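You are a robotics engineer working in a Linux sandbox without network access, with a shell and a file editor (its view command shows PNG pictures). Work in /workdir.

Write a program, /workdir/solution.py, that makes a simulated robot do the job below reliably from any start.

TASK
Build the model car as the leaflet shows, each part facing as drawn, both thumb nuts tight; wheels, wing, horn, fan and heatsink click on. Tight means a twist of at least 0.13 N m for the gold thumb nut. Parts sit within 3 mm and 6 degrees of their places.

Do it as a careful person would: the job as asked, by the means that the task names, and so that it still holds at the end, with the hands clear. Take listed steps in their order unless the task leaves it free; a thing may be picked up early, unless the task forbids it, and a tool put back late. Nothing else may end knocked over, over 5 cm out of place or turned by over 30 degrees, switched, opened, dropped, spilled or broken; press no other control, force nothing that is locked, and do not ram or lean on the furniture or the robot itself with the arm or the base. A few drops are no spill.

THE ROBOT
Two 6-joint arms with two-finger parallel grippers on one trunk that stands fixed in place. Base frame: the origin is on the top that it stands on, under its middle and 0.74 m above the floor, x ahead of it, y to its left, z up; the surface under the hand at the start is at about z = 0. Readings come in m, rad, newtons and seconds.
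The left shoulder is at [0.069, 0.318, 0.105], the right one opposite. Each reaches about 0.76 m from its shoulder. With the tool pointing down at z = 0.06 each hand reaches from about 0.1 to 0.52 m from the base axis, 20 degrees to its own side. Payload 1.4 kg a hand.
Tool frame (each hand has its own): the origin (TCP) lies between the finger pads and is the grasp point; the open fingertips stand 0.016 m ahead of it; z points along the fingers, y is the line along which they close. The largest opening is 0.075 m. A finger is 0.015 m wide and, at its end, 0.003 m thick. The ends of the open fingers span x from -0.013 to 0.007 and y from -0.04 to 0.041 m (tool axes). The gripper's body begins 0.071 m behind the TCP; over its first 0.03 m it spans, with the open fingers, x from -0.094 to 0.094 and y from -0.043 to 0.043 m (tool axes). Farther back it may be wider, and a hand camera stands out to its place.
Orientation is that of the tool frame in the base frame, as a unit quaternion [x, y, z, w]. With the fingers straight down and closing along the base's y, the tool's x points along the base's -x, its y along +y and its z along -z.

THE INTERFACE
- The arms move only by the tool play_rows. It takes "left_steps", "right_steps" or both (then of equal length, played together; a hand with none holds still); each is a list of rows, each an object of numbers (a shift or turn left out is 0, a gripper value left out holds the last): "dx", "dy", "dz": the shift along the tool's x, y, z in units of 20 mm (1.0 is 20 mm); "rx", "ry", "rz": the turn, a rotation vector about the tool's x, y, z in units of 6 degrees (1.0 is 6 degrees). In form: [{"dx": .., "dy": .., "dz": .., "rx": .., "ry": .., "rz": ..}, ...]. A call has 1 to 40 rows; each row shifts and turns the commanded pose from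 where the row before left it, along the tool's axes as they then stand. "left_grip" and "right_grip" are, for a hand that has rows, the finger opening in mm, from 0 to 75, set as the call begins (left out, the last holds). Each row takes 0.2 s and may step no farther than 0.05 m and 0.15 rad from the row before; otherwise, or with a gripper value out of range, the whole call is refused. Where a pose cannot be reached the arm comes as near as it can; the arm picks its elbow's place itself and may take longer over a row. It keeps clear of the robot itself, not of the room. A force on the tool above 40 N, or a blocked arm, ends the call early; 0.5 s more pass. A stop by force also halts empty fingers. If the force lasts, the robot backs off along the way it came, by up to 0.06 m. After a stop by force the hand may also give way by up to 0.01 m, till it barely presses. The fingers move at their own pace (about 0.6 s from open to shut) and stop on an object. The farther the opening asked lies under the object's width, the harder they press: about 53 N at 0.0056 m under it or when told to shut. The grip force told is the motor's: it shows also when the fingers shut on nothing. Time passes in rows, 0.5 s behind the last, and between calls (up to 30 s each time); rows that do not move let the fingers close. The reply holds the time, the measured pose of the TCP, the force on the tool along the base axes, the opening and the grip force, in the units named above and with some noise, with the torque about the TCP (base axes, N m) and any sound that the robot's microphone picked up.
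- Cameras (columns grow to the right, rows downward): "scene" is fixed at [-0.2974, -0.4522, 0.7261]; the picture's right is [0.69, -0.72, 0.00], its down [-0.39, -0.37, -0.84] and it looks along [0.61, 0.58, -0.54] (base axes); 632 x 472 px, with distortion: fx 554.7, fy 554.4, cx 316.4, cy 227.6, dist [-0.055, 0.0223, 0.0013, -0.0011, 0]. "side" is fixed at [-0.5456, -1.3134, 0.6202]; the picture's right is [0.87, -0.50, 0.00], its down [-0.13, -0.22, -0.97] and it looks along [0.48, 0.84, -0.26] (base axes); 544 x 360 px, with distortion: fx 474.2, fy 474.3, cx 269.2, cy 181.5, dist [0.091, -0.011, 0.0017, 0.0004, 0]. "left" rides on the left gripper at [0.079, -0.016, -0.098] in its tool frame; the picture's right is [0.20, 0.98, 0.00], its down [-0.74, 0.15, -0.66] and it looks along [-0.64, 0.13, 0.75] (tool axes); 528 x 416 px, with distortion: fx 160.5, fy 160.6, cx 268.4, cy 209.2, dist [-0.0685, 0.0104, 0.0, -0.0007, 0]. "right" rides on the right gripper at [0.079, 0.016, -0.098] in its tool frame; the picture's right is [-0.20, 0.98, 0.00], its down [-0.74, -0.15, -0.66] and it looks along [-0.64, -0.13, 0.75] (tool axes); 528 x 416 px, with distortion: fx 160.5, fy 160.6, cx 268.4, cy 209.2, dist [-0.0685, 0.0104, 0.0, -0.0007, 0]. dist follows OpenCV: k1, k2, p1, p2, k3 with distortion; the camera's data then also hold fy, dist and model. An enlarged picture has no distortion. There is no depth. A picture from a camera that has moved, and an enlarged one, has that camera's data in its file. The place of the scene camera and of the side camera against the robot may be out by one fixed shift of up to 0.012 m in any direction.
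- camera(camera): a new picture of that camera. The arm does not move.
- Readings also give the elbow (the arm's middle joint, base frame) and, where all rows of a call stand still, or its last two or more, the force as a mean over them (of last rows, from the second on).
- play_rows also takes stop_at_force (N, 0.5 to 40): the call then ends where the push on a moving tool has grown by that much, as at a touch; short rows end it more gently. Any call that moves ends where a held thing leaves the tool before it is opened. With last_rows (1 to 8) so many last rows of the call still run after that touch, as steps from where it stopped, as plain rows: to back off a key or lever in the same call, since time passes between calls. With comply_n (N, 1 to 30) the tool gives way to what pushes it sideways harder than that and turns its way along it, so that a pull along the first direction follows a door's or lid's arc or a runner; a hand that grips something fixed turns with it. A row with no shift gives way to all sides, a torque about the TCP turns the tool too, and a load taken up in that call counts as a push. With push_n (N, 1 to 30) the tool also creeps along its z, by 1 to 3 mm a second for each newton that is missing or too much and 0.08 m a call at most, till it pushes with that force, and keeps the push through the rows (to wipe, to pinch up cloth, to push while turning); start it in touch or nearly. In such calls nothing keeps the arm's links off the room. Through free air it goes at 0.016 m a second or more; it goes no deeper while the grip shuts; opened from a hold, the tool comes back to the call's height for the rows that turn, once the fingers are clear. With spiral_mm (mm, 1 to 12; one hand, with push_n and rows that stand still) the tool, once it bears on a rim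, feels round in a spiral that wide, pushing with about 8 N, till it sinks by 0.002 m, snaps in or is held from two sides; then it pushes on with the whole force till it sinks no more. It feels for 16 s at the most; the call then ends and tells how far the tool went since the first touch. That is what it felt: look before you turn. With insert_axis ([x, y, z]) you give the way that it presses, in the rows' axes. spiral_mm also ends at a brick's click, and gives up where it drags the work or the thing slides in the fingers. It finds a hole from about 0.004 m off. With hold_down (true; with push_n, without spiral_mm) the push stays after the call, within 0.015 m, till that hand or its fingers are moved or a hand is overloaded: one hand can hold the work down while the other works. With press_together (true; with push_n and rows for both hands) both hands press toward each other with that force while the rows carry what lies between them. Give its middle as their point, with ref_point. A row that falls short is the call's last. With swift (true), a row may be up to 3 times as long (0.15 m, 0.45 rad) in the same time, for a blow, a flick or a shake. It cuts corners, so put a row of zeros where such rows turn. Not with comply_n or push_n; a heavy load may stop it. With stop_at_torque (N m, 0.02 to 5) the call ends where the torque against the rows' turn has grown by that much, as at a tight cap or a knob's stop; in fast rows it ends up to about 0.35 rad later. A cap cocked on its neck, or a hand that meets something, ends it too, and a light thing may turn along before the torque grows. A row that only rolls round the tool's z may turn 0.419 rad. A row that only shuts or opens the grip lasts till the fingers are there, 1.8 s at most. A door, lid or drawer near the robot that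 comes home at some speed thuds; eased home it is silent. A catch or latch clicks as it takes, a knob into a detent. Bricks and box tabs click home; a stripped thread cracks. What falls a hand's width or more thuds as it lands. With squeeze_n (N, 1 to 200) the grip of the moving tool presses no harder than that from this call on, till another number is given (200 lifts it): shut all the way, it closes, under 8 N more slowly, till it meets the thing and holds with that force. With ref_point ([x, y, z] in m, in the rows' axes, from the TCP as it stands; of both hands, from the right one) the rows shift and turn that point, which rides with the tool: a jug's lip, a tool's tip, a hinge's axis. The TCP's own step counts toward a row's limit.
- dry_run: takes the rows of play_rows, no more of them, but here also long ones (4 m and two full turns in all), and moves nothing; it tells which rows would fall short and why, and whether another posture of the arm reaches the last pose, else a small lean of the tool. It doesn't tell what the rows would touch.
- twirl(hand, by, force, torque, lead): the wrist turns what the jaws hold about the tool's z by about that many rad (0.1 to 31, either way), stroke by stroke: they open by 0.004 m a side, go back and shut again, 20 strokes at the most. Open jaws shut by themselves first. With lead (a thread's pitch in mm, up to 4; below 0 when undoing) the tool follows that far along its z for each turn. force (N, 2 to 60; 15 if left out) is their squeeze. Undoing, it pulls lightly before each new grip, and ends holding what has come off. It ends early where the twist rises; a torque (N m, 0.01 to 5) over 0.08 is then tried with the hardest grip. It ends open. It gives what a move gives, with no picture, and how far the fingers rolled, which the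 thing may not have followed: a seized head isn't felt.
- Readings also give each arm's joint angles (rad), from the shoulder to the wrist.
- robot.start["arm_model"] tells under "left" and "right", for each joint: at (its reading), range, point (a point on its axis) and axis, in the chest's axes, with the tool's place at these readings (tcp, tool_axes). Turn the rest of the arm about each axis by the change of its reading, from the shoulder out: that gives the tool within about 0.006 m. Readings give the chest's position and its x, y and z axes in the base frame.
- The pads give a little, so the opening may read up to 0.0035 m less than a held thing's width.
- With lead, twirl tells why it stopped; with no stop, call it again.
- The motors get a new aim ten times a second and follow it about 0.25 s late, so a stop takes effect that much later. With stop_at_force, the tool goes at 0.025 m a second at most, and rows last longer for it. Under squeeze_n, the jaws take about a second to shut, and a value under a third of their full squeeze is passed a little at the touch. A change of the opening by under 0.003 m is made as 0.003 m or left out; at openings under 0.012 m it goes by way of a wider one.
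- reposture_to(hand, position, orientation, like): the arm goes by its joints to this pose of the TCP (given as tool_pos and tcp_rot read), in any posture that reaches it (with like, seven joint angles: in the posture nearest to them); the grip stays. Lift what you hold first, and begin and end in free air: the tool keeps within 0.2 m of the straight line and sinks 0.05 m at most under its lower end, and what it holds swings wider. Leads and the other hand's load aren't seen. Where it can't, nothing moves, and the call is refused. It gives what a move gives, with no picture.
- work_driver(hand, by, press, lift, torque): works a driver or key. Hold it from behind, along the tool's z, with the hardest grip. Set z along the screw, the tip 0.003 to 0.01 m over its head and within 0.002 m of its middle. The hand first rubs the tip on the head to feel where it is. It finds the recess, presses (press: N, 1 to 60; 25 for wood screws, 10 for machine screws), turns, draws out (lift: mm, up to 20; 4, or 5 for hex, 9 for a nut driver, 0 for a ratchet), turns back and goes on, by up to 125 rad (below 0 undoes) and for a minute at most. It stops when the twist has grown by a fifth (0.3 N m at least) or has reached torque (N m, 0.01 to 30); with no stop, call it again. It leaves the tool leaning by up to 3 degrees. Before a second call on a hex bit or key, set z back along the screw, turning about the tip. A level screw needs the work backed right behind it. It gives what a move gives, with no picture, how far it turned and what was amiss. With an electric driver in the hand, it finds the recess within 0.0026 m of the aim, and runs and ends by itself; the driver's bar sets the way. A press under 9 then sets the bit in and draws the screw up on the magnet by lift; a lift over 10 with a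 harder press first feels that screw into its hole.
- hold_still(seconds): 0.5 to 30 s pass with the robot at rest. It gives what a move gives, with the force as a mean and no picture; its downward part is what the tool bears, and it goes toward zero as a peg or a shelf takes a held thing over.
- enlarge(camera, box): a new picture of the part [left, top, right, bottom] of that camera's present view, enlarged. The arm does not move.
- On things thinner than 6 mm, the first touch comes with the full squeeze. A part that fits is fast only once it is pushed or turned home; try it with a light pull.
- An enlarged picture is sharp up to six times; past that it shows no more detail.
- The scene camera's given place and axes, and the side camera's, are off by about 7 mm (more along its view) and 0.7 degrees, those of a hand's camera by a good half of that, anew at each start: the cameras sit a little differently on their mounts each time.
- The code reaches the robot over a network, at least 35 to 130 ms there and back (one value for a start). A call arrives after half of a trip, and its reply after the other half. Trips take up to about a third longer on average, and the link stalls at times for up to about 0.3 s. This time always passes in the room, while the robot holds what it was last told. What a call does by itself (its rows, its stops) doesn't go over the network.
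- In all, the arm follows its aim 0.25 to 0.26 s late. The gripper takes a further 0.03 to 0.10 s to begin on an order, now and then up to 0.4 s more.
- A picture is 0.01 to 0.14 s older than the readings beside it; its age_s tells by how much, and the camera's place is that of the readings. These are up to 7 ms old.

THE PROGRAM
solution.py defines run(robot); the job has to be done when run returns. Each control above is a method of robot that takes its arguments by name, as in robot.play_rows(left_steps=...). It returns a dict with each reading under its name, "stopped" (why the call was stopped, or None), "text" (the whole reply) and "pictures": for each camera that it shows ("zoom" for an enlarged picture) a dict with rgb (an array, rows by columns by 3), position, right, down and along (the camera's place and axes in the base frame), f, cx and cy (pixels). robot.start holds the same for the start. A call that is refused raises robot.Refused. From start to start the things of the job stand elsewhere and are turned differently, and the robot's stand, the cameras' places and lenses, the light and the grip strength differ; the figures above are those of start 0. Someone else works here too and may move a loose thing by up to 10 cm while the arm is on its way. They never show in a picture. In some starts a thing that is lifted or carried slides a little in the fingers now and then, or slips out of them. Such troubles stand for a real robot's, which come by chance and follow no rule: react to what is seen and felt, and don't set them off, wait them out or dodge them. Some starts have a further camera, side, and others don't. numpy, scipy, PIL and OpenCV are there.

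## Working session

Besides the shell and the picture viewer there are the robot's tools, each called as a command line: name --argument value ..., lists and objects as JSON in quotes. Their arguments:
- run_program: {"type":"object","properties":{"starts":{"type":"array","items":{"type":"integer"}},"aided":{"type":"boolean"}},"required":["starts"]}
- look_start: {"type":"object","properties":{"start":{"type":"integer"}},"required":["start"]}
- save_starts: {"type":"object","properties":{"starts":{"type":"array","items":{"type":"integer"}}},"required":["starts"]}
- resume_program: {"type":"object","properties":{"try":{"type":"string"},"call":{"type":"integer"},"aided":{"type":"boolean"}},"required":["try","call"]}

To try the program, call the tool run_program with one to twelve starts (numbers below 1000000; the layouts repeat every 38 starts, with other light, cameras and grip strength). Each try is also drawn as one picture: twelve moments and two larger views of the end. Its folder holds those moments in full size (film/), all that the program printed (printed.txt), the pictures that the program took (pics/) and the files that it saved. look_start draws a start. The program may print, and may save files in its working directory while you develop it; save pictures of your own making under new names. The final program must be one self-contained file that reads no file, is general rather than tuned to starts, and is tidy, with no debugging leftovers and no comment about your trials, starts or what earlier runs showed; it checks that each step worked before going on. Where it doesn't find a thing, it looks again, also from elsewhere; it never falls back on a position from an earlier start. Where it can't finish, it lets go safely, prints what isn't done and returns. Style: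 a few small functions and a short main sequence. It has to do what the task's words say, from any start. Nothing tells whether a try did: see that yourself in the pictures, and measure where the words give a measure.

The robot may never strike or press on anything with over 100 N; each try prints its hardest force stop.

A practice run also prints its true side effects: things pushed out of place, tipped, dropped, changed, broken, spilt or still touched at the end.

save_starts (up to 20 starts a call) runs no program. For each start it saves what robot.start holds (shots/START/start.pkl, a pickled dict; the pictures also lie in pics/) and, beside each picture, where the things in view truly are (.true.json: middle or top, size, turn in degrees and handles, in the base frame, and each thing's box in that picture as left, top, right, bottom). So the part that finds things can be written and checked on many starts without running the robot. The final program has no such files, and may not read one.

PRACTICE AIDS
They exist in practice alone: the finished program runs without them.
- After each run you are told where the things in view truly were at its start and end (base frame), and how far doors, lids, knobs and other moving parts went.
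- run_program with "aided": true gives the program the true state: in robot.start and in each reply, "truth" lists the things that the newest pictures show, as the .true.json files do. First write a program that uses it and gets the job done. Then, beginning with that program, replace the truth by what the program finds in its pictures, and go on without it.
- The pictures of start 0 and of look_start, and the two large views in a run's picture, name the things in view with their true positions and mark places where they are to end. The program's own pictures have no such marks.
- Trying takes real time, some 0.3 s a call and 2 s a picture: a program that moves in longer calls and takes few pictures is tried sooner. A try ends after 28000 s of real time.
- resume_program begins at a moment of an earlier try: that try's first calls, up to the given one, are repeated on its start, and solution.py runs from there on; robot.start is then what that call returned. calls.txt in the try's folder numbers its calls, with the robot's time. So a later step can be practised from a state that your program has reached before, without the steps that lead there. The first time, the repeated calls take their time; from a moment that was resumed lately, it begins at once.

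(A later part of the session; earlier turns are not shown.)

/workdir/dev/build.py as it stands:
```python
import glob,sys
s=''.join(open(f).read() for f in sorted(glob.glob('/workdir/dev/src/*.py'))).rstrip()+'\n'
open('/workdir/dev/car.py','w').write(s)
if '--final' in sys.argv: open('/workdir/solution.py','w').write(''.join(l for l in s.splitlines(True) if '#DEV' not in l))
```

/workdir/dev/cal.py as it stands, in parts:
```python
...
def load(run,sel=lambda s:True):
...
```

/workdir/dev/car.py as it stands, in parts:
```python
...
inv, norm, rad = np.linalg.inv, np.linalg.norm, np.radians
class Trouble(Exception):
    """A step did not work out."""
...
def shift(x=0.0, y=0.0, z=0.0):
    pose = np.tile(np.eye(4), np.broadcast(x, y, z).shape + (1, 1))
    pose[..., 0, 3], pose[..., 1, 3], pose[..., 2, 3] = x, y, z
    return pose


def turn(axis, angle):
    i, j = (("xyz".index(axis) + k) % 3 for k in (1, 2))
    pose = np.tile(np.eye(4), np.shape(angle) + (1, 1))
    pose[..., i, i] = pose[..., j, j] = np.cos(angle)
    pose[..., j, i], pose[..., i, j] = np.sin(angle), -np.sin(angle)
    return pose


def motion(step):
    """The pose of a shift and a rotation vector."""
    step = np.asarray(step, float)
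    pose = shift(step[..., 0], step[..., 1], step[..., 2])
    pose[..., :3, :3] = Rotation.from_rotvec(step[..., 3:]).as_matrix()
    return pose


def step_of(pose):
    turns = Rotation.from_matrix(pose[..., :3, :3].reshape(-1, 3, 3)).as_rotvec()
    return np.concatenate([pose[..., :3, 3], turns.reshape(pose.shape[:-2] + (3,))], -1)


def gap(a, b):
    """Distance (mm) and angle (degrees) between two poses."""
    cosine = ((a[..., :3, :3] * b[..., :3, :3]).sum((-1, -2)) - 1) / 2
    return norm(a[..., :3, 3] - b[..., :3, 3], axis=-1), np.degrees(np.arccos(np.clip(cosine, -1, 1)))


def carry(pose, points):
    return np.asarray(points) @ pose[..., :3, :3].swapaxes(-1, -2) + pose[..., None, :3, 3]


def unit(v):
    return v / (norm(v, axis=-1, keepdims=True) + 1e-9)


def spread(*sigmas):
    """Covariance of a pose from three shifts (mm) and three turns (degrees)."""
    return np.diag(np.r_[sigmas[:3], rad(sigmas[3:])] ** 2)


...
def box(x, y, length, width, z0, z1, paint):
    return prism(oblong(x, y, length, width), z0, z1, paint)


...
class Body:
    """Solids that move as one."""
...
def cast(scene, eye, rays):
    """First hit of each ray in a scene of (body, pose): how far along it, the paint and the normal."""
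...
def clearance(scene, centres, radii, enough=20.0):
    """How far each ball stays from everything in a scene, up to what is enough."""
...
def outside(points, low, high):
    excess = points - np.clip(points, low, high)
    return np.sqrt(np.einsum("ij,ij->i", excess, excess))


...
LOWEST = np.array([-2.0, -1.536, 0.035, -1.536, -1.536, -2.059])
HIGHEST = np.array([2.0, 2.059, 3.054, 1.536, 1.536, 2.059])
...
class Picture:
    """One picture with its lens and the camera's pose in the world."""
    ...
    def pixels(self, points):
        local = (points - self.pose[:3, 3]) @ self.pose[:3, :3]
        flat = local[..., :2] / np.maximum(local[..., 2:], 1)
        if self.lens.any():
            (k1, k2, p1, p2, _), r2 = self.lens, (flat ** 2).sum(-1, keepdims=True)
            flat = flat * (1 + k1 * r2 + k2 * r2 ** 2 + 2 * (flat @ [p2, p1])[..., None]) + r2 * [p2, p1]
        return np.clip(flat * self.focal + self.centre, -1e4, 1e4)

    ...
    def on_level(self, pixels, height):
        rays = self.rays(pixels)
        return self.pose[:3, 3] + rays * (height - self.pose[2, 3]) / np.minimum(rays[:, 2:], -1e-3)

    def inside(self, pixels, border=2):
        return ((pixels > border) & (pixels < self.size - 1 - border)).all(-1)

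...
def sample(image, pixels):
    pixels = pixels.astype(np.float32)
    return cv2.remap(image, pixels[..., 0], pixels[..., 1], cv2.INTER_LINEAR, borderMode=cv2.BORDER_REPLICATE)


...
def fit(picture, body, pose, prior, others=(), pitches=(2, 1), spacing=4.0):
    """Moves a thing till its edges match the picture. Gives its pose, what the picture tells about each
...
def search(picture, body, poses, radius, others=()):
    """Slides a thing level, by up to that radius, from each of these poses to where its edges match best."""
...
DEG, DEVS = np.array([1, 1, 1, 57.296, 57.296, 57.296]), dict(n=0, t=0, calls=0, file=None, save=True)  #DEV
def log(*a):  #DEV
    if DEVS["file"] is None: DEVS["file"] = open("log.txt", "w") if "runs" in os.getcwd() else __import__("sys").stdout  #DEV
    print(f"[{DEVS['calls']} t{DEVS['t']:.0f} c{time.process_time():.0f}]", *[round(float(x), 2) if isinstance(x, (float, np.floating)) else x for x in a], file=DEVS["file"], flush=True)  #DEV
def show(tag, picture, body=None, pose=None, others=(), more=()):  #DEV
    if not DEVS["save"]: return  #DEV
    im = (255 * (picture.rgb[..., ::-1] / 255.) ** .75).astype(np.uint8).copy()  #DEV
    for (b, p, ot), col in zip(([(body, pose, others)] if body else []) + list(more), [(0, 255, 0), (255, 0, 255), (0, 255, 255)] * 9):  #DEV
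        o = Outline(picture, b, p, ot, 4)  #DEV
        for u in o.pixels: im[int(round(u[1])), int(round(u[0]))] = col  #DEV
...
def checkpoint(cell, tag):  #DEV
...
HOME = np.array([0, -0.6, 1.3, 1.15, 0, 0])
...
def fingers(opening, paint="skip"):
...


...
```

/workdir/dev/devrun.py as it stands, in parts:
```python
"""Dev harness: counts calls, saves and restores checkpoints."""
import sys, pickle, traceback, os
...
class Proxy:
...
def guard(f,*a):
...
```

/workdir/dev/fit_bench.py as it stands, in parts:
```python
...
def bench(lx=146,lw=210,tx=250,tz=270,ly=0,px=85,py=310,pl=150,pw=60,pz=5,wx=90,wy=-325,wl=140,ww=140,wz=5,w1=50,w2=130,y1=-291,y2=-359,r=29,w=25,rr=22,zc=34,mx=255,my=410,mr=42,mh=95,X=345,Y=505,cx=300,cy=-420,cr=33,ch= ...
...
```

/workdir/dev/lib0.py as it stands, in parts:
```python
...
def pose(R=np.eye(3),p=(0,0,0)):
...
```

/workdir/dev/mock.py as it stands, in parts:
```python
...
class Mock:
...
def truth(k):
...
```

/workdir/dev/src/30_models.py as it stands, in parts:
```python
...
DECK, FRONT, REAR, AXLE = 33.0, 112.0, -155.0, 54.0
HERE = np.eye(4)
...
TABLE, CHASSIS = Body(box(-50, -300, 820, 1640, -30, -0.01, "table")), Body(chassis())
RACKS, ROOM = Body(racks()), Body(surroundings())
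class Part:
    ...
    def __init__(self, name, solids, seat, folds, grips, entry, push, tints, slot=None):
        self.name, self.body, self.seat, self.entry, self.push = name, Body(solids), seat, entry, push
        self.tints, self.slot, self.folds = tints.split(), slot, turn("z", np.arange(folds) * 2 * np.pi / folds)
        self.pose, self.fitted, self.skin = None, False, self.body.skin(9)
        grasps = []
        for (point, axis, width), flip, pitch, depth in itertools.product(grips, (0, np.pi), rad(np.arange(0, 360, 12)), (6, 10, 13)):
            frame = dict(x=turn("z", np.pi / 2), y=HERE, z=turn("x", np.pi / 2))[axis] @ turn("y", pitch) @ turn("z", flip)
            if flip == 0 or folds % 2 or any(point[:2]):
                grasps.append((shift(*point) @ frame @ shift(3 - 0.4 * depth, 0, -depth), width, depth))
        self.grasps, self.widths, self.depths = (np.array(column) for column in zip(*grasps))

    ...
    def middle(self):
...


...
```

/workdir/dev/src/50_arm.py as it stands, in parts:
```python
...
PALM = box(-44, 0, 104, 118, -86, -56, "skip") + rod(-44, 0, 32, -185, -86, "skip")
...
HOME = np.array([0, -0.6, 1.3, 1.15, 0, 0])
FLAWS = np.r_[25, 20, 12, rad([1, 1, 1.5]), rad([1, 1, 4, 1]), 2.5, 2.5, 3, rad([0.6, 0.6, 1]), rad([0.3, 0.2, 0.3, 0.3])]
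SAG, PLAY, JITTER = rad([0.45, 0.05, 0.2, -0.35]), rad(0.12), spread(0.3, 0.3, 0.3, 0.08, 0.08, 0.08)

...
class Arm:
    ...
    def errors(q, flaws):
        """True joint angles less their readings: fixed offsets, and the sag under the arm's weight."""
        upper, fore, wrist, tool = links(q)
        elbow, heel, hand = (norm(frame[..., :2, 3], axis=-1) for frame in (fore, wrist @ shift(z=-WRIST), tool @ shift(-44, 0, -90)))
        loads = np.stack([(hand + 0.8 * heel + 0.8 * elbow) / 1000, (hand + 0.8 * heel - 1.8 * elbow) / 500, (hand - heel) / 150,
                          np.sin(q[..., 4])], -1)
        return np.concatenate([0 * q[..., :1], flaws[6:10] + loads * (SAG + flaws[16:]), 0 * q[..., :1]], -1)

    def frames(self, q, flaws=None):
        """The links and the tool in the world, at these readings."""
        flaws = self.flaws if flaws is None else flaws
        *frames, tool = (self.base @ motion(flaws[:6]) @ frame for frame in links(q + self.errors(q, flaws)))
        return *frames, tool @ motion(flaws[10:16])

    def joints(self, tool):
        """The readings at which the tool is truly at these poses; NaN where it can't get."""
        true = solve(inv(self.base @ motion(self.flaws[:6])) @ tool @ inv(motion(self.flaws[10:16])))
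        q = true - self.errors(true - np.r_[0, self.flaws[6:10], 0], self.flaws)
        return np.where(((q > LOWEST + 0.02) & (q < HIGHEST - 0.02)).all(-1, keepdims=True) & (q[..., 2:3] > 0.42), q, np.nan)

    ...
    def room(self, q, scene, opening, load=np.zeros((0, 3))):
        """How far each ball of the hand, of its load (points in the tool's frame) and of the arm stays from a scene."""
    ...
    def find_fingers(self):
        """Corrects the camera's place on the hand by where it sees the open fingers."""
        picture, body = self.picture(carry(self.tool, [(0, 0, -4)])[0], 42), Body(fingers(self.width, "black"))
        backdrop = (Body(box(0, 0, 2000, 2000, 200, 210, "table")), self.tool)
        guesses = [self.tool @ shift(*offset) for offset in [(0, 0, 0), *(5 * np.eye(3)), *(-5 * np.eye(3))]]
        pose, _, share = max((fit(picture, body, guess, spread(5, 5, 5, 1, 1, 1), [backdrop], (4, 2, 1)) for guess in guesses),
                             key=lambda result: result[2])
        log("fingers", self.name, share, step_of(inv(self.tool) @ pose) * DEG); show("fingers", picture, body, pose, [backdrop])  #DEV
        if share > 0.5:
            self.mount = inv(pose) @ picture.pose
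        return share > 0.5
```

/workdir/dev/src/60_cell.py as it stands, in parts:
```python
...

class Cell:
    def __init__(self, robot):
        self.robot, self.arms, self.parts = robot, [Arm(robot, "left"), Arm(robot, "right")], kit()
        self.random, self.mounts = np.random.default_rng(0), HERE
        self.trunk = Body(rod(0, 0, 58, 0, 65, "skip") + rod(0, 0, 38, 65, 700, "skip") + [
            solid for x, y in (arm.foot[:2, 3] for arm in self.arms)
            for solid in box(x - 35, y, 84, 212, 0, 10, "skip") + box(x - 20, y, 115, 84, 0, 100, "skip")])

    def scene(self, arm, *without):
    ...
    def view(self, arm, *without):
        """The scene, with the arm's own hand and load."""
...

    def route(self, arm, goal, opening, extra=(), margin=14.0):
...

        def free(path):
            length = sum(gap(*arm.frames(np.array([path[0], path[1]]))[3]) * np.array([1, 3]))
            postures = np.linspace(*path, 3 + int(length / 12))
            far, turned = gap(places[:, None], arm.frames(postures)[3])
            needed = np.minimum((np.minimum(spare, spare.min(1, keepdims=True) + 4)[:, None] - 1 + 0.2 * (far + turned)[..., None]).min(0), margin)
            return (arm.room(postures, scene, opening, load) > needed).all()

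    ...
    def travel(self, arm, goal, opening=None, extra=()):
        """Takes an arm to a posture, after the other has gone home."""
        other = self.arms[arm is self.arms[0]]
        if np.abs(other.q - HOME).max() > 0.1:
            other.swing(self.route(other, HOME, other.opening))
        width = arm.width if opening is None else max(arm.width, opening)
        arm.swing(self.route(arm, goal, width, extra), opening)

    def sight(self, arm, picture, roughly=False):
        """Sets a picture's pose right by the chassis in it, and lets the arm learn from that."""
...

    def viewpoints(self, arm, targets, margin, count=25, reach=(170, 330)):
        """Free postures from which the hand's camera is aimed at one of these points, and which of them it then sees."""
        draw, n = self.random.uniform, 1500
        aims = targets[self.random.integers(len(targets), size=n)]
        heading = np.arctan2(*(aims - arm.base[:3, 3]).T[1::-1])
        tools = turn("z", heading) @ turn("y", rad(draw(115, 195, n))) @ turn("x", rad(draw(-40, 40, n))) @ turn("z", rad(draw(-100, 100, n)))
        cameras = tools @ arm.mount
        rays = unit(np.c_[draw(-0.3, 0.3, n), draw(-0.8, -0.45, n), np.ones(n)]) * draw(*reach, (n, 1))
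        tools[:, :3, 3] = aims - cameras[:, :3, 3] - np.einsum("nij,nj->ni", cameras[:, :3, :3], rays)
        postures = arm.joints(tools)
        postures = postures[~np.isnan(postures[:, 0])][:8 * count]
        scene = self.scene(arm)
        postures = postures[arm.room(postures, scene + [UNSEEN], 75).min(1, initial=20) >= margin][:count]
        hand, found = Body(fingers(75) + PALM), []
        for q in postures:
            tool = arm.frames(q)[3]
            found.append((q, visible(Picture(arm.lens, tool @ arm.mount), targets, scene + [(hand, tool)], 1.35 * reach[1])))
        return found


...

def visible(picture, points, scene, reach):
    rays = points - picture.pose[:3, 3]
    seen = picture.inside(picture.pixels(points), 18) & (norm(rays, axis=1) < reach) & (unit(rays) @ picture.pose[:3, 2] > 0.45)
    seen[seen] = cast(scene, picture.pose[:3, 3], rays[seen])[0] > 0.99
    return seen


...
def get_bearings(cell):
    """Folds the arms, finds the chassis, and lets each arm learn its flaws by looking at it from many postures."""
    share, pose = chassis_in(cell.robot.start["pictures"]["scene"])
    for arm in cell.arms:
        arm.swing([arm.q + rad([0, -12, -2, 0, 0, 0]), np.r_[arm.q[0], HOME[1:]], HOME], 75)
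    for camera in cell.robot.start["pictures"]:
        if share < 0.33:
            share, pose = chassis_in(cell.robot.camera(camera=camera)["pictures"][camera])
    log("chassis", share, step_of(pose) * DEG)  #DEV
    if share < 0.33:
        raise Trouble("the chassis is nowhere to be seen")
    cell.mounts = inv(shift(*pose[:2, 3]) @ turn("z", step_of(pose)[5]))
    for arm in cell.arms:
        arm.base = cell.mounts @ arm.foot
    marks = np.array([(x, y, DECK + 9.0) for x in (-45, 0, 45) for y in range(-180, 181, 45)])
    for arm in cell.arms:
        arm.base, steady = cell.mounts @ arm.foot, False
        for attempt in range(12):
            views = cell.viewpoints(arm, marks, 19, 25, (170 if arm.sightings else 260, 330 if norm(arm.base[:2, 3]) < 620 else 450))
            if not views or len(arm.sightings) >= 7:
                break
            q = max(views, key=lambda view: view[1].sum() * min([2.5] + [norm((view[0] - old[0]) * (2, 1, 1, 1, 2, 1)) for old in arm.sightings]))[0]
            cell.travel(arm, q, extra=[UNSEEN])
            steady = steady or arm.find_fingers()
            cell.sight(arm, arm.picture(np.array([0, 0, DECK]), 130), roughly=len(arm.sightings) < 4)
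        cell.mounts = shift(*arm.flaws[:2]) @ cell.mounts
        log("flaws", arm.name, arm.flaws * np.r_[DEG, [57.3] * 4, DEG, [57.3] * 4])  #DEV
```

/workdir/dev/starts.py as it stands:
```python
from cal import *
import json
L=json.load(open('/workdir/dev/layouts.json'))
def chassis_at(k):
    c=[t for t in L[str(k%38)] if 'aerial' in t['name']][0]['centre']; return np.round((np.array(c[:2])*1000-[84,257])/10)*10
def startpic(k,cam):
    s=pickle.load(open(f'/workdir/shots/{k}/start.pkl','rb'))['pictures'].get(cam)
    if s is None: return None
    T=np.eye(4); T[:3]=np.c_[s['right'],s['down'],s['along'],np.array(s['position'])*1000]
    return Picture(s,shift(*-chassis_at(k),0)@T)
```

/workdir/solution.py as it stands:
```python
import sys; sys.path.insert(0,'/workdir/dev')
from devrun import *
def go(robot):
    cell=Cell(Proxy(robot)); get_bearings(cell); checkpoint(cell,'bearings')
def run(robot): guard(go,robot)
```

View /tmp/a.png

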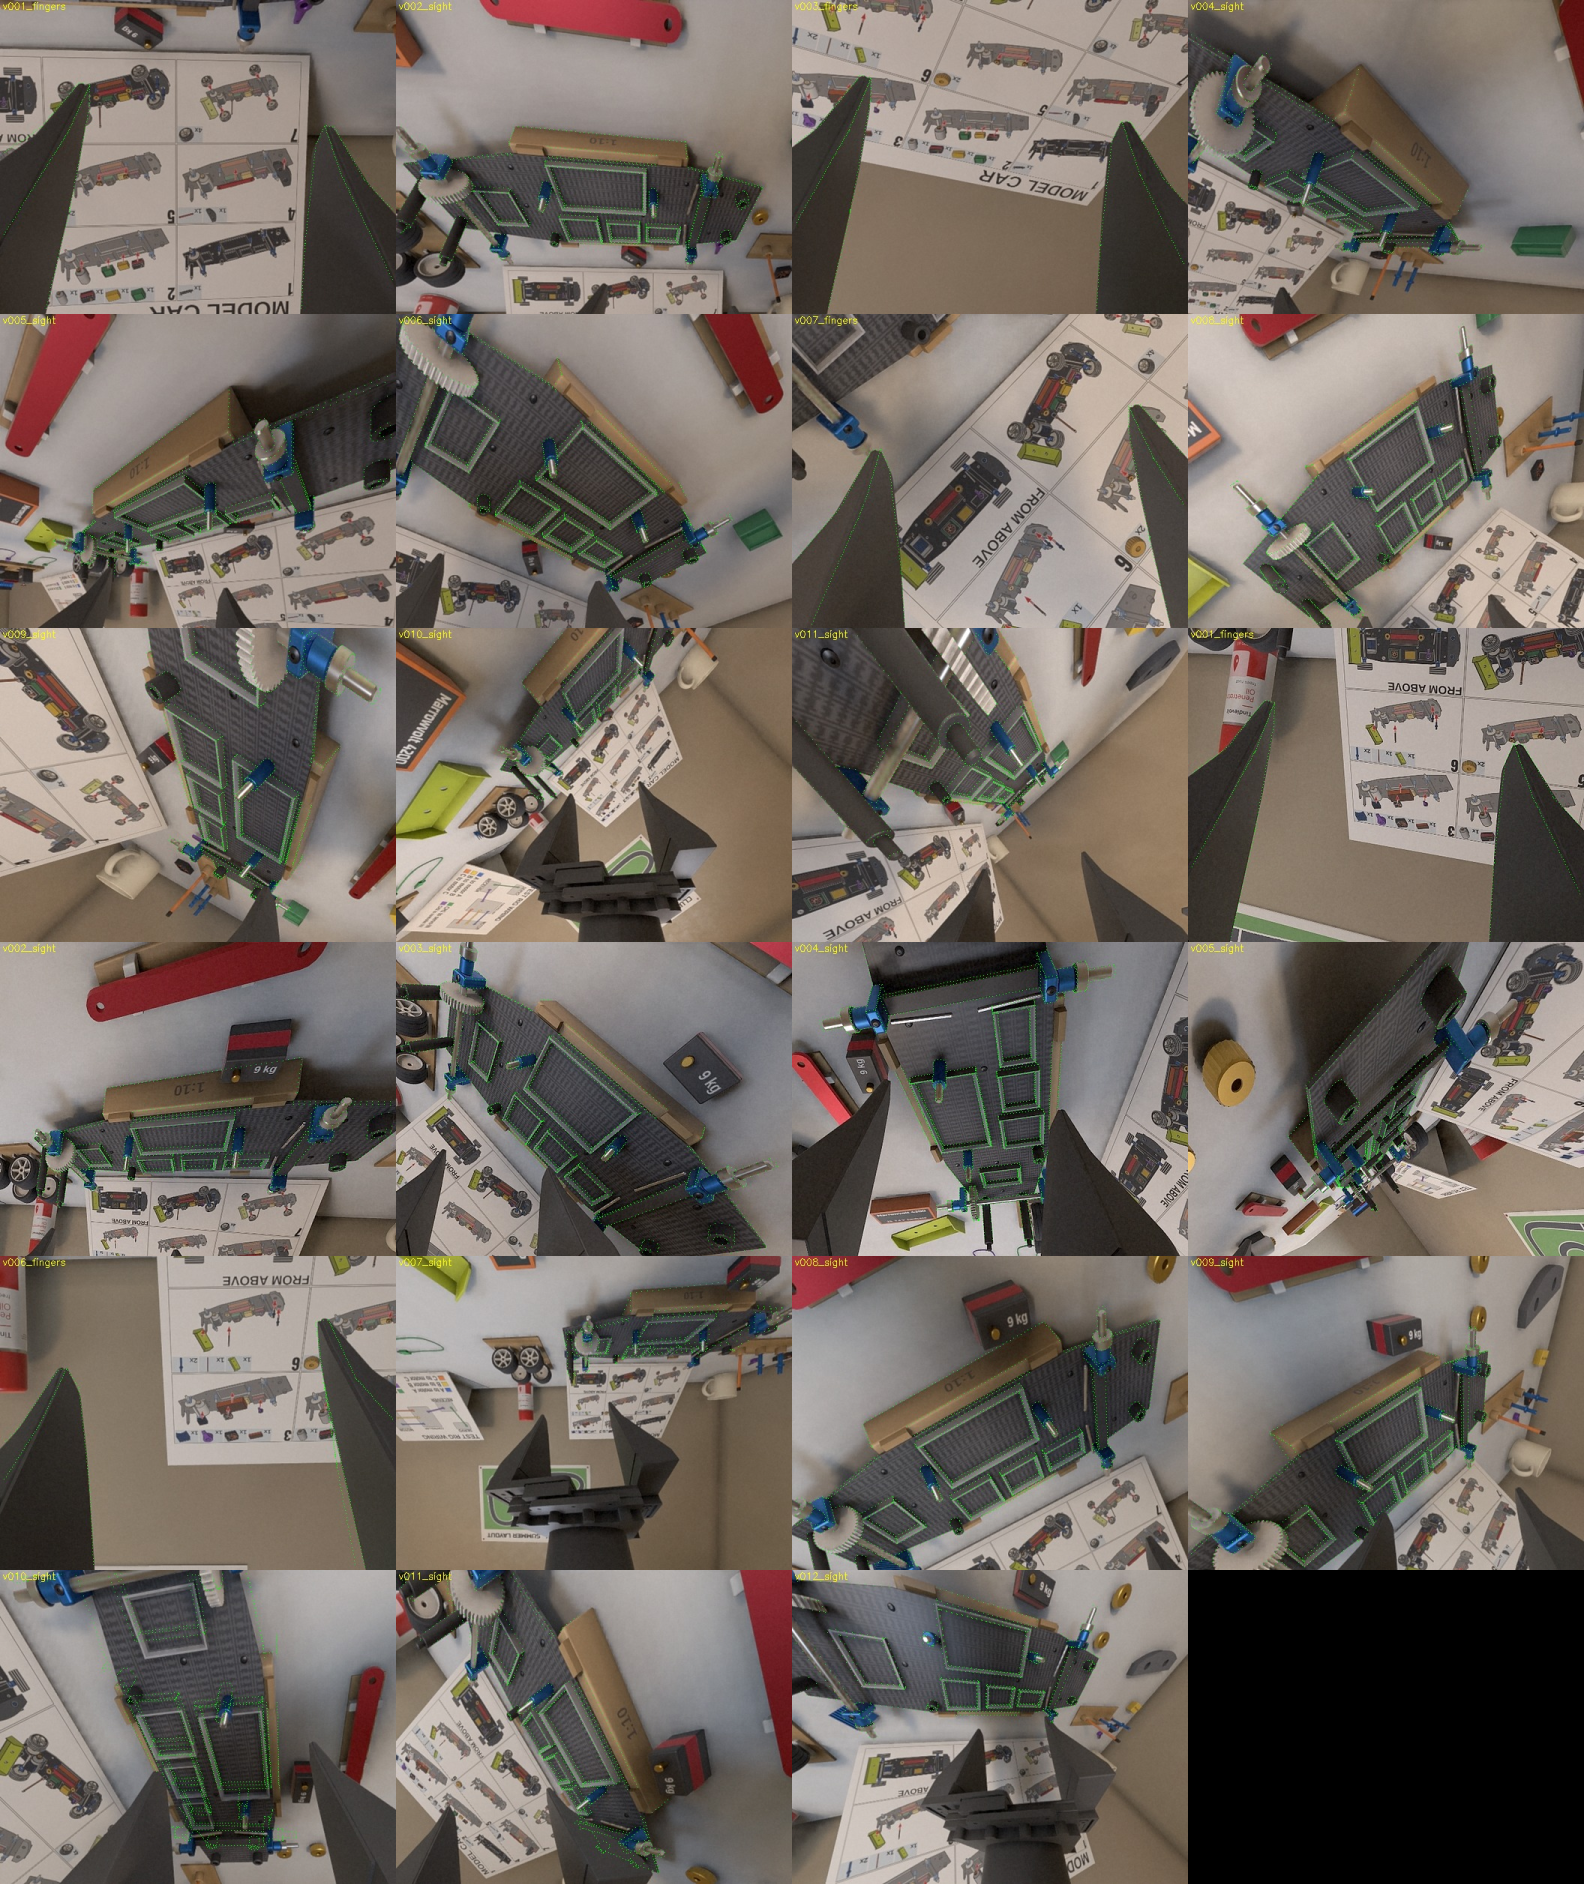

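```bash
cd /workdir; export OMP_NUM_THREADS=1 OPENBLAS_NUM_THREADS=1; cat >> dev/starts.py <<'E'
def vload(f):
    d=pickle.load(open(f,'rb')); p=Picture(dict(rgb=cv2.imdecode(d['png'],1),f=d['focal'][0],fy=d['focal'][1],cx=d['centre'][0]+.5,cy=d['centre'][1]+.5,dist=d['lens']),d['pose']); p.at=d['at']; p.extra=d.get('extra'); return p
E
python3 - <<'E'
import sys,glob; sys.path.insert(0,'/workdir/dev')
from starts import *
body=Body(fingers(75,'black'))
for f in sorted(glob.glob('runs/013_*/v*fingers.pkl')):
    p=vload(f); st=int(f.split('start')[1].split('/')[0]); s=pickle.load(open(f'/workdir/shots/{st}/start.pkl','rb'))
    class R: start=s
    name='left' if (inv(p.at)@p.pose)[1,3]<0 else 'right'
    tool=p.pose@inv(Arm(R,name).mount); back=(Body(box(0,0,2000,2000,200,210,'table')),tool)
    res=[]
    for o in [(0,0,0),*(5*np.eye(3)),*(-5*np.eye(3))]:
        a,_,s1=fit(p,body,tool@shift(*o),spread(5,5,5,.03,.03,.03),[back],(4,2))
        a,_,s2=fit(p,body,a,spread(2,2,2,.3,.3,.3),[back],(1,1)); res.append((s2,step_of(inv(tool)@a)*DEG))
    res.sort(key=lambda r:-r[0]); print(f,name,np.array([r[0] for r in res]),res[0][1],res[1][1])
E
```

```text
runs/013_start0/v001_fingers.pkl left [0.45 0.45 0.45 0.45 0.45 0.44 0.44] [ 0.68  0.31 -2.8  -0.49 -0.32 -0.17] [ 0.69  0.33 -2.78 -0.51 -0.32 -0.13]
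runs/013_start0/v003_fingers.pkl left [0.52 0.52 0.52 0.52 0.52 0.52 0.52] [ 0.62  0.4  -3.19  0.15  0.1   0.05] [ 0.62  0.4  -3.19  0.16  0.11  0.06]
runs/013_start0/v007_fingers.pkl right [0.51 0.51 0.5  0.5  0.5  0.33 0.18] [-1.18  3.47 -4.55  0.39 -0.26  0.14] [-1.18  3.47 -4.54  0.39 -0.26  0.14]
runs/013_start10/v001_fingers.pkl left [0.5 0.5 0.5 0.5 0.5 0.5 0.5] [-4.58 -0.95  4.28 -0.38  0.   -0.37] [-4.56 -0.92  4.23 -0.27  0.03 -0.3 ]
runs/013_start10/v007_fingers.pkl right [0.44 0.44 0.44 0.43 0.43 0.43 0.43] [-1.39 -0.45 -3.71 -0.27 -0.07  0.23] [-1.39 -0.45 -3.69 -0.27 -0.06  0.23]
runs/013_start10/v009_fingers.pkl right [0.49 0.48 0.48 0.47 0.46 0.46 0.46] [-1.23 -0.53 -3.63 -0.31 -0.39  0.05] [-1.24 -0.53 -3.62 -0.3  -0.38  0.05]
runs/013_start3/v001_fingers.pkl left [0.56 0.56 0.56 0.56 0.56 0.56 0.34] [-1.6   2.1   4.83 -0.1   0.02 -0.42] [-1.6   2.1   4.83 -0.1   0.02 -0.42]
runs/013_start3/v006_fingers.pkl right [0.59 0.59 0.59 0.59 0.58 0.58 0.58] [ 4.02 -0.64  0.61 -0.07  0.17 -0.31] [ 4.02 -0.63  0.62 -0.07  0.17 -0.31]
```

```bash
cd /workdir; export OMP_NUM_THREADS=1 OPENBLAS_NUM_THREADS=1; python3 - <<'E'
p='dev/src/50_arm.py'; s=open(p).read()
s=s.replace("FLAWS = np.r_[25, 20, 12, rad([1, 1, 1.5]), rad([1, 1, 4, 1]), 2.5, 2.5, 3, rad([0.6, 0.6, 1]), rad([0.3, 0.2, 0.3, 0.3])]",
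"FLAWS = np.r_[25, 20, 10, rad([0.6, 1, 1.5]), 1.5, 1, 2.5, rad([0.5] * 3), rad([0.7, 0.7, 4, 0.8, 2.5]), rad([0.3, 0.2, 0.3, 0.3])]\nBASE, HAND, OFFSETS, SAGGING = slice(0, 6), slice(6, 12), slice(12, 17), slice(17, 21)")
s=s.replace("SAG, PLAY, JITTER = rad([0.45, 0.05, 0.2, -0.35])","SAG, PLAY, JITTER = rad([0.45, 0.05, 0.3, -0.4])")
s=s.replace("        return np.concatenate([0 * q[..., :1], flaws[6:10] + loads * (SAG + flaws[16:]), 0 * q[..., :1]], -1)",
"        return np.r_[0, flaws[OFFSETS]] + loads * (SAG + flaws[SAGGING]) @ np.eye(4, 6, 1)")
s=s.replace("motion(flaws[:6])","motion(flaws[BASE])").replace("motion(flaws[10:16])","motion(flaws[HAND])").replace("motion(self.flaws[:6])","motion(self.flaws[BASE])").replace("motion(self.flaws[10:16])","motion(self.flaws[HAND])").replace("np.r_[0, self.flaws[6:10], 0]","np.r_[0, self.flaws[OFFSETS]]")
a=s.index("        guesses = [self.tool @ shift(*offset)"); b=s.index('        log("fingers"')
s=s[:a]+'''        guesses = [fit(picture, body, self.tool @ shift(*offset), spread(5, 5, 5, 0.03, 0.03, 0.03), [backdrop], (4, 2))[0]
                   for offset in np.r_[5 * np.eye(3), -5 * np.eye(3)]]
        pose, _, share = max((fit(picture, body, guess, spread(2, 2, 2, 0.2, 0.2, 0.2), [backdrop], (1, 1)) for guess in guesses),
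                             key=lambda result: result[2])
'''+s[b:]
s=s.replace('''        if share > 0.5:
            self.mount = inv(pose) @ picture.pose
        return share > 0.5''','''        if share > 0.4:
            self.mount = inv(pose) @ picture.pose
        return share > 0.4''')
open(p,'w').write(s)

p='dev/src/60_cell.py'; s=open(p).read()
a=s.index("    def viewpoints("); b=s.index("def visible(")
s=s[:a]+'''    def viewpoints(self, arm, targets, reach, floor, count=25):
        """Free postures, with all of the arm above some floor, from which the hand's camera is aimed at one of these
        points; and which of the points it then sees."""
        draw, n = self.random.uniform, 1500
        aims = targets[self.random.integers(len(targets), size=n)]
        heading = np.arctan2(*(aims - arm.base[:3, 3]).T[1::-1])
        tools = turn("z", heading) @ turn("y", rad(draw(115, 195, n))) @ turn("x", rad(draw(-40, 40, n))) @ turn("z", rad(draw(-100, 100, n)))
        cameras = tools @ arm.mount
        rays = unit(np.c_[draw(-0.3, 0.3, n), draw(-0.8, -0.4, n), np.ones(n)]) * draw(*reach, (n, 1))
        tools[:, :3, 3] = aims - cameras[:, :3, 3] - np.einsum("nij,nj->ni", cameras[:, :3, :3], rays)
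        postures = arm.joints(tools)
        postures = postures[~np.isnan(postures[:, 0])][:10 * count]
        scene = self.scene(arm)
        postures = postures[arm.room(postures, scene + [layer(floor)], 75).min(1, initial=20) >= 19][:count]
        hand, found = Body(fingers(75) + PALM), []
        for q in postures:
            tool = arm.frames(q)[3]
            found.append((q, visible(Picture(arm.lens, tool @ arm.mount), targets, scene + [(hand, tool)], 1.3 * reach[1])))
        return found


def layer(height):
    """The space up to some height, to keep out of while it is not known what lies on the bench."""
    return Body(box(0, 0, 2000, 3000, 0, height, "skip")), HERE


'''+s[b:]
a=s.index("        for attempt in range(12):"); b=s.index("        cell.mounts = shift(*arm.flaws[:2])")
s=s[:a]+'''        for _ in range(12):
            floor = 85 if arm.sightings else 125
            views = cell.viewpoints(arm, marks, (190 if arm.sightings else 260, max(330, norm(arm.base[:2, 3]) - 300)), floor)
            if not views or len(arm.sightings) >= 7:
                break
            q = max(views, key=lambda view: view[1].sum() * min([2.5] + [norm((view[0] - old[0]) * (2, 1, 1, 1, 2, 1)) for old in arm.sightings]))[0]
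            cell.travel(arm, q, extra=[layer(floor - 20)])
            steady = steady or arm.find_fingers()
            cell.sight(arm, arm.picture(np.array([0, 0, DECK]), 140), roughly=len(arm.sightings) < 4)
'''+s[b:]
s=s.replace("np.r_[DEG, [57.3] * 4, DEG, [57.3] * 4]","np.r_[DEG, DEG, [57.3] * 9]")
open(p,'w').write(s)
E
cat > dev/src/70_survey.py <<'E'
# ---------------------------------------------------------------- finding the parts

HUES = dict(red=(338, 368), orange=(8, 30), yellow=(30, 58), lime=(56, 90), green=(90, 175), blue=(190, 245), purple=(252, 320))


def tints(rgb):
    """Which of these colours, given as shares of the bench's own, have each tint."""
    hue, saturation, value = np.moveaxis(cv2.cvtColor(rgb.astype(np.float32).reshape(1, -1, 3), cv2.COLOR_RGB2HSV)[0], -1, 0)
    strong = (saturation > 0.38) & (value > 0.12)
    masks = {name: strong & ((hue - low) % 360 < high - low) for name, (low, high) in HUES.items()}
    masks["dark"] = (value < 0.5) & (saturation < 0.45)
    return {name: mask.reshape(rgb.shape[:-1]) for name, mask in masks.items()}


def bare_bench(picture, scene):
    """Where a picture should show nothing but the bench, and the colour that the bench has there."""
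    grid = np.mgrid[1:picture.size[1]:4, 1:picture.size[0]:4][::-1].transpose(1, 2, 0)
    bare = (cast(scene, picture.pose[:3, 3], picture.rays(grid))[1] == "table").reshape(grid.shape[:2])
    bare = cv2.erode(cv2.resize(bare.astype(np.uint8), tuple(picture.size), interpolation=cv2.INTER_NEAREST), np.ones((5, 5))) > 0
    colours = picture.rgb[bare] if bare.sum() > 500 else picture.rgb.reshape(-1, 3)
    return bare, np.median(colours[colours.sum(1) >= np.median(colours.sum(1))], 0)


def suspects(picture, scene):
    """Blots of colour on the bench that nothing known accounts for: their tint and their place in the picture."""
    bare, white = bare_bench(picture, scene)
    found = []
    for tint, mask in tints(picture.rgb / white).items():
        mask = cv2.morphologyEx((mask & bare).astype(np.uint8), cv2.MORPH_CLOSE, np.ones((3, 3)))
        _, _, stats, middles = cv2.connectedComponentsWithStats(mask)
        for area, pixel in zip(stats[1:, cv2.CC_STAT_AREA], middles[1:]):
            far = norm(picture.on_level(pixel, 8) - picture.pose[:3, 3])
            if far < 520 and area > 5 and area * (far / picture.focal[0]) ** 2 > (150 if tint == "dark" else 25):
                found.append((tint, pixel))
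    return sorted(found, key=lambda suspect: suspect[0] == "dark")


def likeness(picture, part, pose, others):
    """The share of a part's surface that has its proper colour in a picture, and the share of the part in view."""
    corners = picture.pixels(carry(pose, part.body.corners))
    grid = np.stack(np.meshgrid(*np.linspace(corners.min(0), corners.max(0), 30).T), -1).reshape(-1, 2)
    eye, rays = picture.pose[:3, 3], picture.rays(grid)
    reach, paints, _ = cast([(part.body, pose)], eye, rays)
    shown = picture.inside(grid) & (reach < cast(others, eye, rays)[0])
    judged = shown & np.isin(paints, list(TINTS))
    if not judged.any():
        return 0.0, 0.0
    masks = tints(sample(picture.rgb, grid[judged][None])[0] / picture.white)
    return np.mean([masks[TINTS[paint]][k] for k, paint in enumerate(paints[judged])]), shown.sum() / np.isfinite(reach).sum()


TINTS = dict(black="dark", foam="dark", gold="yellow", **{name: name for name in HUES})


def recognise(picture, part, point, radius, others):
    """The likeliest pose of a part that lies near a point of the bench, and how well it matches."""
    yaws = np.arange(0, 359 / len(part.folds), 360 / (24 if part.body.radius < 45 else 48))
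    poses = shift(*point[:2]) @ turn("z", rad(yaws)) @ shift(*-part.body.middle[:2])
    best = 0.0, None
    for _, guess in search(picture, part.body, poses, radius, others)[:4]:
        pose, _, share = fit(picture, part.body, guess, spread(4, 4, 1.5, 0.3, 0.3, 8), others, (3, 2, 1), 6)
        colour, shown = likeness(picture, part, pose, others)
        best = max(best, (share * colour * min(1, shown / 0.5), pose), key=lambda entry: entry[0])
    return best


def examine(cell, arm):
    """Looks closely at whatever the hand's camera shows that could be a missing part."""
    wide = arm.picture()
    show("wide", wide)  #DEV
    for tint, pixel in suspects(wide, cell.view(arm)):
        parts = {part.name: part for part in cell.parts if part.pose is None and tint in part.tints}.values()
        others, point = cell.view(arm), wide.on_level(pixel, 8)[0]
        if not parts or cast(others, wide.pose[:3, 3], wide.rays(pixel))[1][0] != "table":
            continue
        picture = arm.picture(point, 20 + 1.2 * max(part.body.radius for part in parts))
        picture.white = bare_bench(picture, others)[1]
        results = [(*recognise(picture, part, wide.on_level(pixel, part.body.middle[2])[0], 12 + 0.3 * part.body.radius, others), part)
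                   for part in parts]
        match, pose, part = max(results, key=lambda result: result[0])
        log("  suspect", tint, point, [(r[2].name, round(float(r[0]), 2)) for r in results], step_of(pose) * DEG if match else ""); show(f"{tint}_{part.name}_{match:.2f}", picture, part.body if match else None, pose, others)  #DEV
        if match > 0.33:
            part.pose = pose
    return wide


def survey(cell, wanted, near=None):
    """Looks over the bench, first near a point if one is given, till the wanted parts are found."""
    points = np.array([(x, y, 8.0) for x in range(-380, 341, 20) for y in range(-520, 501, 20)])
    points = points[clearance([(CHASSIS, HERE), (RACKS, HERE), (ROOM, HERE), (cell.trunk, cell.mounts)], points, 0) > 2]
    worth = np.where(outside(points, CHASSIS.low, CHASSIS.high) < 30, 3.0, 1.0)
    if near is not None:
        worth *= 1 + 30 * np.exp(-norm(points - near, axis=1) / 80)
    for _ in range(45):
        if all(part.pose is not None for part in wanted):
            return
        targets = cell.random.choice(len(points), 400, p=worth / worth.sum())
        views = [(seen.sum() * (1 if arm is cell.busy else 0.7), arm, q) for arm in cell.arms
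                 for q, seen in cell.viewpoints(arm, points[targets], (120, 300), 42, 20)]
        _, arm, q = max(views, key=lambda view: view[0])
        try:
            cell.travel(arm, q, 75, [layer(42)])
        except Trouble:
            continue
        seen = visible(examine(cell, arm), points, cell.view(arm), 390)
        log("view", arm.name, seen.sum(), worth[seen].sum() / worth.sum(), (worth > 0.9).sum(), [part.name for part in wanted if part.pose is None])  #DEV
        worth[seen] *= 0.03


E
python3 - <<'E'
p='/workdir/dev/src/60_cell.py'; s=open(p).read()
s=s.replace("self.random, self.mounts = np.random.default_rng(0), HERE","self.random, self.mounts, self.busy = np.random.default_rng(0), HERE, None")
s=s.replace("        width = arm.width if opening is None","        self.busy, width = arm, arm.width if opening is None")
open(p,'w').write(s)
p='/workdir/dev/src/30_models.py'; s=open(p).read()
s=s.replace("self.pose, self.fitted, self.skin = None, False,","self.pose, self.fitted, self.skin = slot, False,")
open(p,'w').write(s)
E
python3 dev/build.py; cd /tmp/m;  time python3 - <<'E' | tail -n 32 | cut -c1-220
import sys; sys.path.insert(0,'/workdir/dev')
from mock import *
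car.DEVS['save']=False
cell=Cell(Mock(4)); get_bearings(cell); survey(cell,cell.parts)
E
```

```text
[0 t10 c1] chassis 0.7 [384.9  229.06  -1.14   0.12   0.3   -0.92]
[0 t12 c2] fingers left 0.8 [-0.02 -0.   -0.22 -0.02 -0.09 -0.01]
[0 t12 c2]   sight left 0.71 tcp off [ 3.79 -1.3  -2.7   0.44 -0.26  1.  ]
[0 t14 c3]   sight left 0.68 tcp off [-0.43  1.08  0.02  0.05  0.08 -0.37]
[0 t17 c3]   sight left 0.71 tcp off [ 0.59 -0.13 -0.66  0.27  0.35 -0.11]
[0 t22 c3]   sight left 0.69 tcp off [ 0.77 -0.26 -0.31  0.17  0.24 -0.1 ]
[0 t26 c4]   sight left 0.69 tcp off [-0.63  0.47 -0.18  0.03 -0.15 -0.05]
[0 t29 c4]   sight left 0.68 tcp off [-0.68 -0.14 -0.22  0.11  0.09 -0.13]
[0 t33 c4]   sight left 0.75 tcp off [-0.47  0.42 -0.34  0.   -0.08 -0.07]
[0 t33 c4] flaws left [-4.04  4.56 -0.18  0.07 -0.2  -1.07  0.28 -0.06 -0.16  0.02 -0.11  0.01  0.15 -0.03 -0.04 -0.02 -0.1   0.01 -0.02  0.07 -0.21]
[0 t40 c5] fingers right 0.69 [ 0.01 -0.   -0.27 -0.04 -0.06 -0.06]
[0 t40 c5]   sight right 0.7 tcp off [ 0.97 -3.18 -4.77  0.19 -0.83  0.4 ]
[0 t43 c5]   sight right 0.72 tcp off [ 0.58 -3.67 -1.36  0.08 -0.21  0.14]
[0 t47 c6]   sight right 0.72 tcp off [-0.76  0.1   0.22  0.01 -0.14  0.06]
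[0 t50 c6]   sight right 0.66 tcp off [-0.77 -0.47 -0.61 -0.16 -0.24 -0.  ]
[0 t53 c6]   sight right 0.69 tcp off [ 0.25 -0.25 -0.08  0.13  0.16  0.01]Traceback (most recent call last):
  File "<stdin>", line 4, in <module>
  File "/workdir/dev/car.py", line 905, in get_bearings
    cell.travel(arm, q, extra=[layer(floor - 20)])
    ~~~~~~~~~~~^^^^^^^^^^^^^^^^^^^^^^^^^^^^^^^^^^^
  File "/workdir/dev/car.py", line 821, in travel
    arm.swing(self.route(arm, goal, width, extra), opening)
              ~~~~~~~~~~^^^^^^^^^^^^^^^^^^^^^^^^^
  File "/workdir/dev/car.py", line 813, in route
    raise Trouble(f"no free way for the {arm.name} arm")
car.Trouble: no free way for the right arm

real	0m6.801s
user	0m6.370s
sys	0m0.380s
```

```bash
cd /tmp/m; export OMP_NUM_THREADS=1 OPENBLAS_NUM_THREADS=1; python3 - <<'E' | tail -n 12 | cut -c1-220
import sys; sys.path.insert(0,'/workdir/dev')
from mock import *
car.DEVS['save']=False
old=Cell.route
def route(s,arm,goal,opening,extra=(),margin=14.):
    try: return old(s,arm,goal,opening,extra,margin)
    except Trouble:
        print(arm.q,goal)
        for q in (arm.q,goal):
            P=np.linspace(q,np.r_[q[0],HOME[1:4],q[4:]],12); r=arm.room(P,s.scene(arm)+list(extra),75); print(r.min(1),r.argmin(1),r.shape)
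        P=np.linspace(np.r_[arm.q[0],HOME[1:4],arm.q[4:]],np.r_[q[0],HOME[1:4],q[4:]],12); r=arm.room(P,s.scene(arm)+list(extra),75); print(r.min(1),r.argmin(1),r.shape)
        sys.exit()
Cell.route=route
cell=Cell(Mock(4)); get_bearings(cell); survey(cell,cell.parts)
E
```

```text
[0 t33 c5]   sight left 0.75 tcp off [-0.47  0.42 -0.34  0.   -0.08 -0.07]
[0 t33 c5] flaws left [-4.04  4.56 -0.18  0.07 -0.2  -1.07  0.28 -0.06 -0.16  0.02 -0.11  0.01  0.15 -0.03 -0.04 -0.02 -0.1   0.01 -0.02  0.07 -0.21]
[0 t40 c5] fingers right 0.69 [ 0.01 -0.   -0.27 -0.04 -0.06 -0.06]
[0 t40 c5]   sight right 0.7 tcp off [ 0.97 -3.18 -4.77  0.19 -0.83  0.4 ]
[0 t43 c6]   sight right 0.72 tcp off [ 0.58 -3.67 -1.36  0.08 -0.21  0.14]
[0 t47 c6]   sight right 0.72 tcp off [-0.76  0.1   0.22  0.01 -0.14  0.06]
[0 t50 c6]   sight right 0.66 tcp off [-0.77 -0.47 -0.61 -0.16 -0.24 -0.  ]
[0 t53 c7]   sight right 0.69 tcp off [ 0.25 -0.25 -0.08  0.13  0.16  0.01]
[ 1.36  0.72  1.04  0.74  0.88 -0.47] [1.03 0.72 0.68 1.1  0.07 0.52]
[ 19.74 -12.03  12.04  20.    20.    20.    20.    20.    20.    20.    20.    20.  ] [75 75 75  0  0  0  0  0  0  0  0  0] (12, 86)
[20. 20. 20. 20. 20. 20. 20. 20. 20. 20. 20. 20.] [0 0 0 0 0 0 0 0 0 0 0 0] (12, 86)
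[20. 20. 20. 20. 20. 20. 20. 20. 20. 20. 20. 20.] [0 0 0 0 0 0 0 0 0 0 0 0] (12, 86)
```

```bash
cd /workdir; export OMP_NUM_THREADS=1 OPENBLAS_NUM_THREADS=1; python3 - <<'E'
p='dev/src/60_cell.py'; s=open(p).read()
a=s.index("        def free(path):"); b=s.index('        raise Trouble(f"no free way')
s=s[:a]+'''        def free(start, end):
            postures = np.linspace(start, end, 3 + int(np.abs(end - start) @ (550, 550, 400, 250, 200, 130) / 20))
            far, turned = gap(places[:, None], arm.frames(postures)[3])
            allowed = np.minimum(spare, spare.min(1, keepdims=True) + 4)[:, None] - 1 + 0.2 * (far + turned)[..., None]
            return (arm.room(postures, scene, opening, load) > np.minimum(allowed.min(0), margin)).all()

        if free(*ends):
            return [goal]
        trees = [[arm.q]], [[goal]]
        for attempt, side in itertools.product(range(150), (0, 1)):
            if attempt < len(LIFTS):
                path, step = trees[side][0], np.r_[0, rad(LIFTS[attempt]), 0, 0]
            else:
                path = trees[side][self.random.integers(len(trees[side]))]
                step = (HOME - path[-1]) * self.random.uniform(0, 0.5, 6) + self.random.normal(0, 0.15, 6)
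            path = path + [np.clip(path[-1] + step, np.maximum(LOWEST, (-9, -9, 0.42, -9, -9, -9)) + 0.03, HIGHEST - 0.03)]
            if free(*path[-2:]):
                trees[side].append(path)
                for other in sorted(trees[1 - side], key=lambda other: norm(other[-1] - path[-1]))[:4]:
                    if free(path[-1], other[-1]):
                        return (other + path[::-1] if side else path + other[::-1])[1:]
'''+s[b:]
s=s.replace("class Cell:",'''LIFTS = [(-8, 0, 4), (0, -10, 4), (-16, 0, 8), (-20, 12, 4), (-12, -12, 12), (-30, 10, 10), (-40, 25, 0), (-35, 0, 20)]


class Cell:''')
s=s.replace('''            cell.travel(arm, q, extra=[layer(floor - 20)])
''','''            cell.travel(arm, q, extra=[layer(floor - 20)])
''')
open(p,'w').write(s)
E
python3 dev/build.py; cd /tmp/m;  time python3 - <<'E' | tail -n 32 | cut -c1-220
import sys; sys.path.insert(0,'/workdir/dev')
from mock import *
car.DEVS['save']=False
cell=Cell(Mock(4)); get_bearings(cell); survey(cell,cell.parts)
E
```

```text
[0 t174 c25] view left 269 0.05 92 ['receiver', 'thumb nut']
[0 t176 c26] view left 177 0.03 88 ['receiver', 'thumb nut']
[0 t181 c26] view left 168 0.04 86 ['receiver', 'thumb nut']
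[0 t185 c26] view left 232 0.02 83 ['receiver', 'thumb nut']
[0 t193 c27] view right 251 0.02 82 ['receiver', 'thumb nut']
[0 t196 c27] view right 195 0.04 81 ['receiver', 'thumb nut']
[0 t200 c27]   suspect yellow [ 71.08 -12.36   8.  ] [('receiver', 0.0), ('thumb nut', 0.0)] 
[0 t200 c28]   suspect yellow [71.09 18.4   8.  ] [('receiver', 0.26), ('thumb nut', 0.12)] [ 62.51  34.27  -1.63   0.05  -0.06 179.6 ]
[0 t200 c28]   suspect yellow [71.03 48.3   8.  ] [('receiver', 0.21), ('thumb nut', 0.0)] [56.63 64.73  1.57 -0.13 -0.05  0.09]
[0 t200 c28] view right 94 0.08 78 ['receiver', 'thumb nut']
[0 t210 c28] view left 168 0.03 72 ['receiver', 'thumb nut']
[0 t214 c29] view left 141 0.02 71 ['receiver', 'thumb nut']
[0 t218 c29] view left 128 0.01 69 ['receiver', 'thumb nut']
[0 t227 c29] view right 147 0.01 68 ['receiver', 'thumb nut']
[0 t232 c30] view right 198 0.02 67 ['receiver', 'thumb nut']
[0 t241 c30] view left 239 0.03 65 ['receiver', 'thumb nut']
[0 t249 c30] view right 222 0.01 64 ['receiver', 'thumb nut']
[0 t257 c31] view left 215 0.04 63 ['receiver', 'thumb nut']
[0 t265 c31] view left 198 0.0 60 ['receiver', 'thumb nut']
[0 t275 c31] view left 181 0.0 60 ['receiver', 'thumb nut']
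[0 t282 c32] view left 244 0.15 60 ['receiver', 'thumb nut']
[0 t291 c32] view right 122 0.09 56 ['receiver', 'thumb nut']
[0 t296 c32] view right 278 0.01 54 ['receiver', 'thumb nut']
[0 t305 c32] view left 139 0.03 54 ['receiver', 'thumb nut']
[0 t310 c33] view left 113 0.0 52 ['receiver', 'thumb nut']
[0 t315 c33] view left 228 0.0 52 ['receiver', 'thumb nut']
[0 t322 c34] view right 189 0.0 52 ['receiver', 'thumb nut']
[0 t325 c34] view right 185 0.0 52 ['receiver', 'thumb nut']
[0 t328 c34] view right 160 0.02 52 ['receiver', 'thumb nut']
[0 t332 c35] view right 194 0.02 51 ['receiver', 'thumb nut']
[0 t335 c35] view right 106 0.0 50 ['receiver', 'thumb nut']
[0 t342 c35] view left 135 0.0 50 ['receiver', 'thumb nut']
real	0m35.229s
user	0m33.774s
sys	0m1.452s
```

```bash
cd /workdir; cat >> dev/devrun.py <<'E'
def startno(): return int(os.getcwd().split('start')[-1].split('_')[0])
def compare(cell):
    from mock import truth
    T=truth(startno())
    for p in cell.parts:
        if p.slot is not None: continue
        c=[t for t in T if t.name==p.name and t.pose is not None]
        if p.pose is None: log('CMP',p.name,'MISSING',[t.pose[:2,3] for t in c]); continue
        if not c: log('CMP',p.name,'no truth',p.pose[:3,3]); continue
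        t=min(c,key=lambda t:norm(t.middle-p.middle)); log('CMP',p.name,p.middle-t.middle,gap(p.pose@p.folds,t.pose)[1].min())
E
cat > solution.py <<'E'
import sys; sys.path.insert(0,'/workdir/dev')
from devrun import *
def go(robot):
    cell=Cell(Proxy(robot)); get_bearings(cell); checkpoint(cell,'bearings'); survey(cell,cell.parts); checkpoint(cell,'survey'); compare(cell)
def run(robot): guard(go,robot)
E
```

```text
(no output)
```

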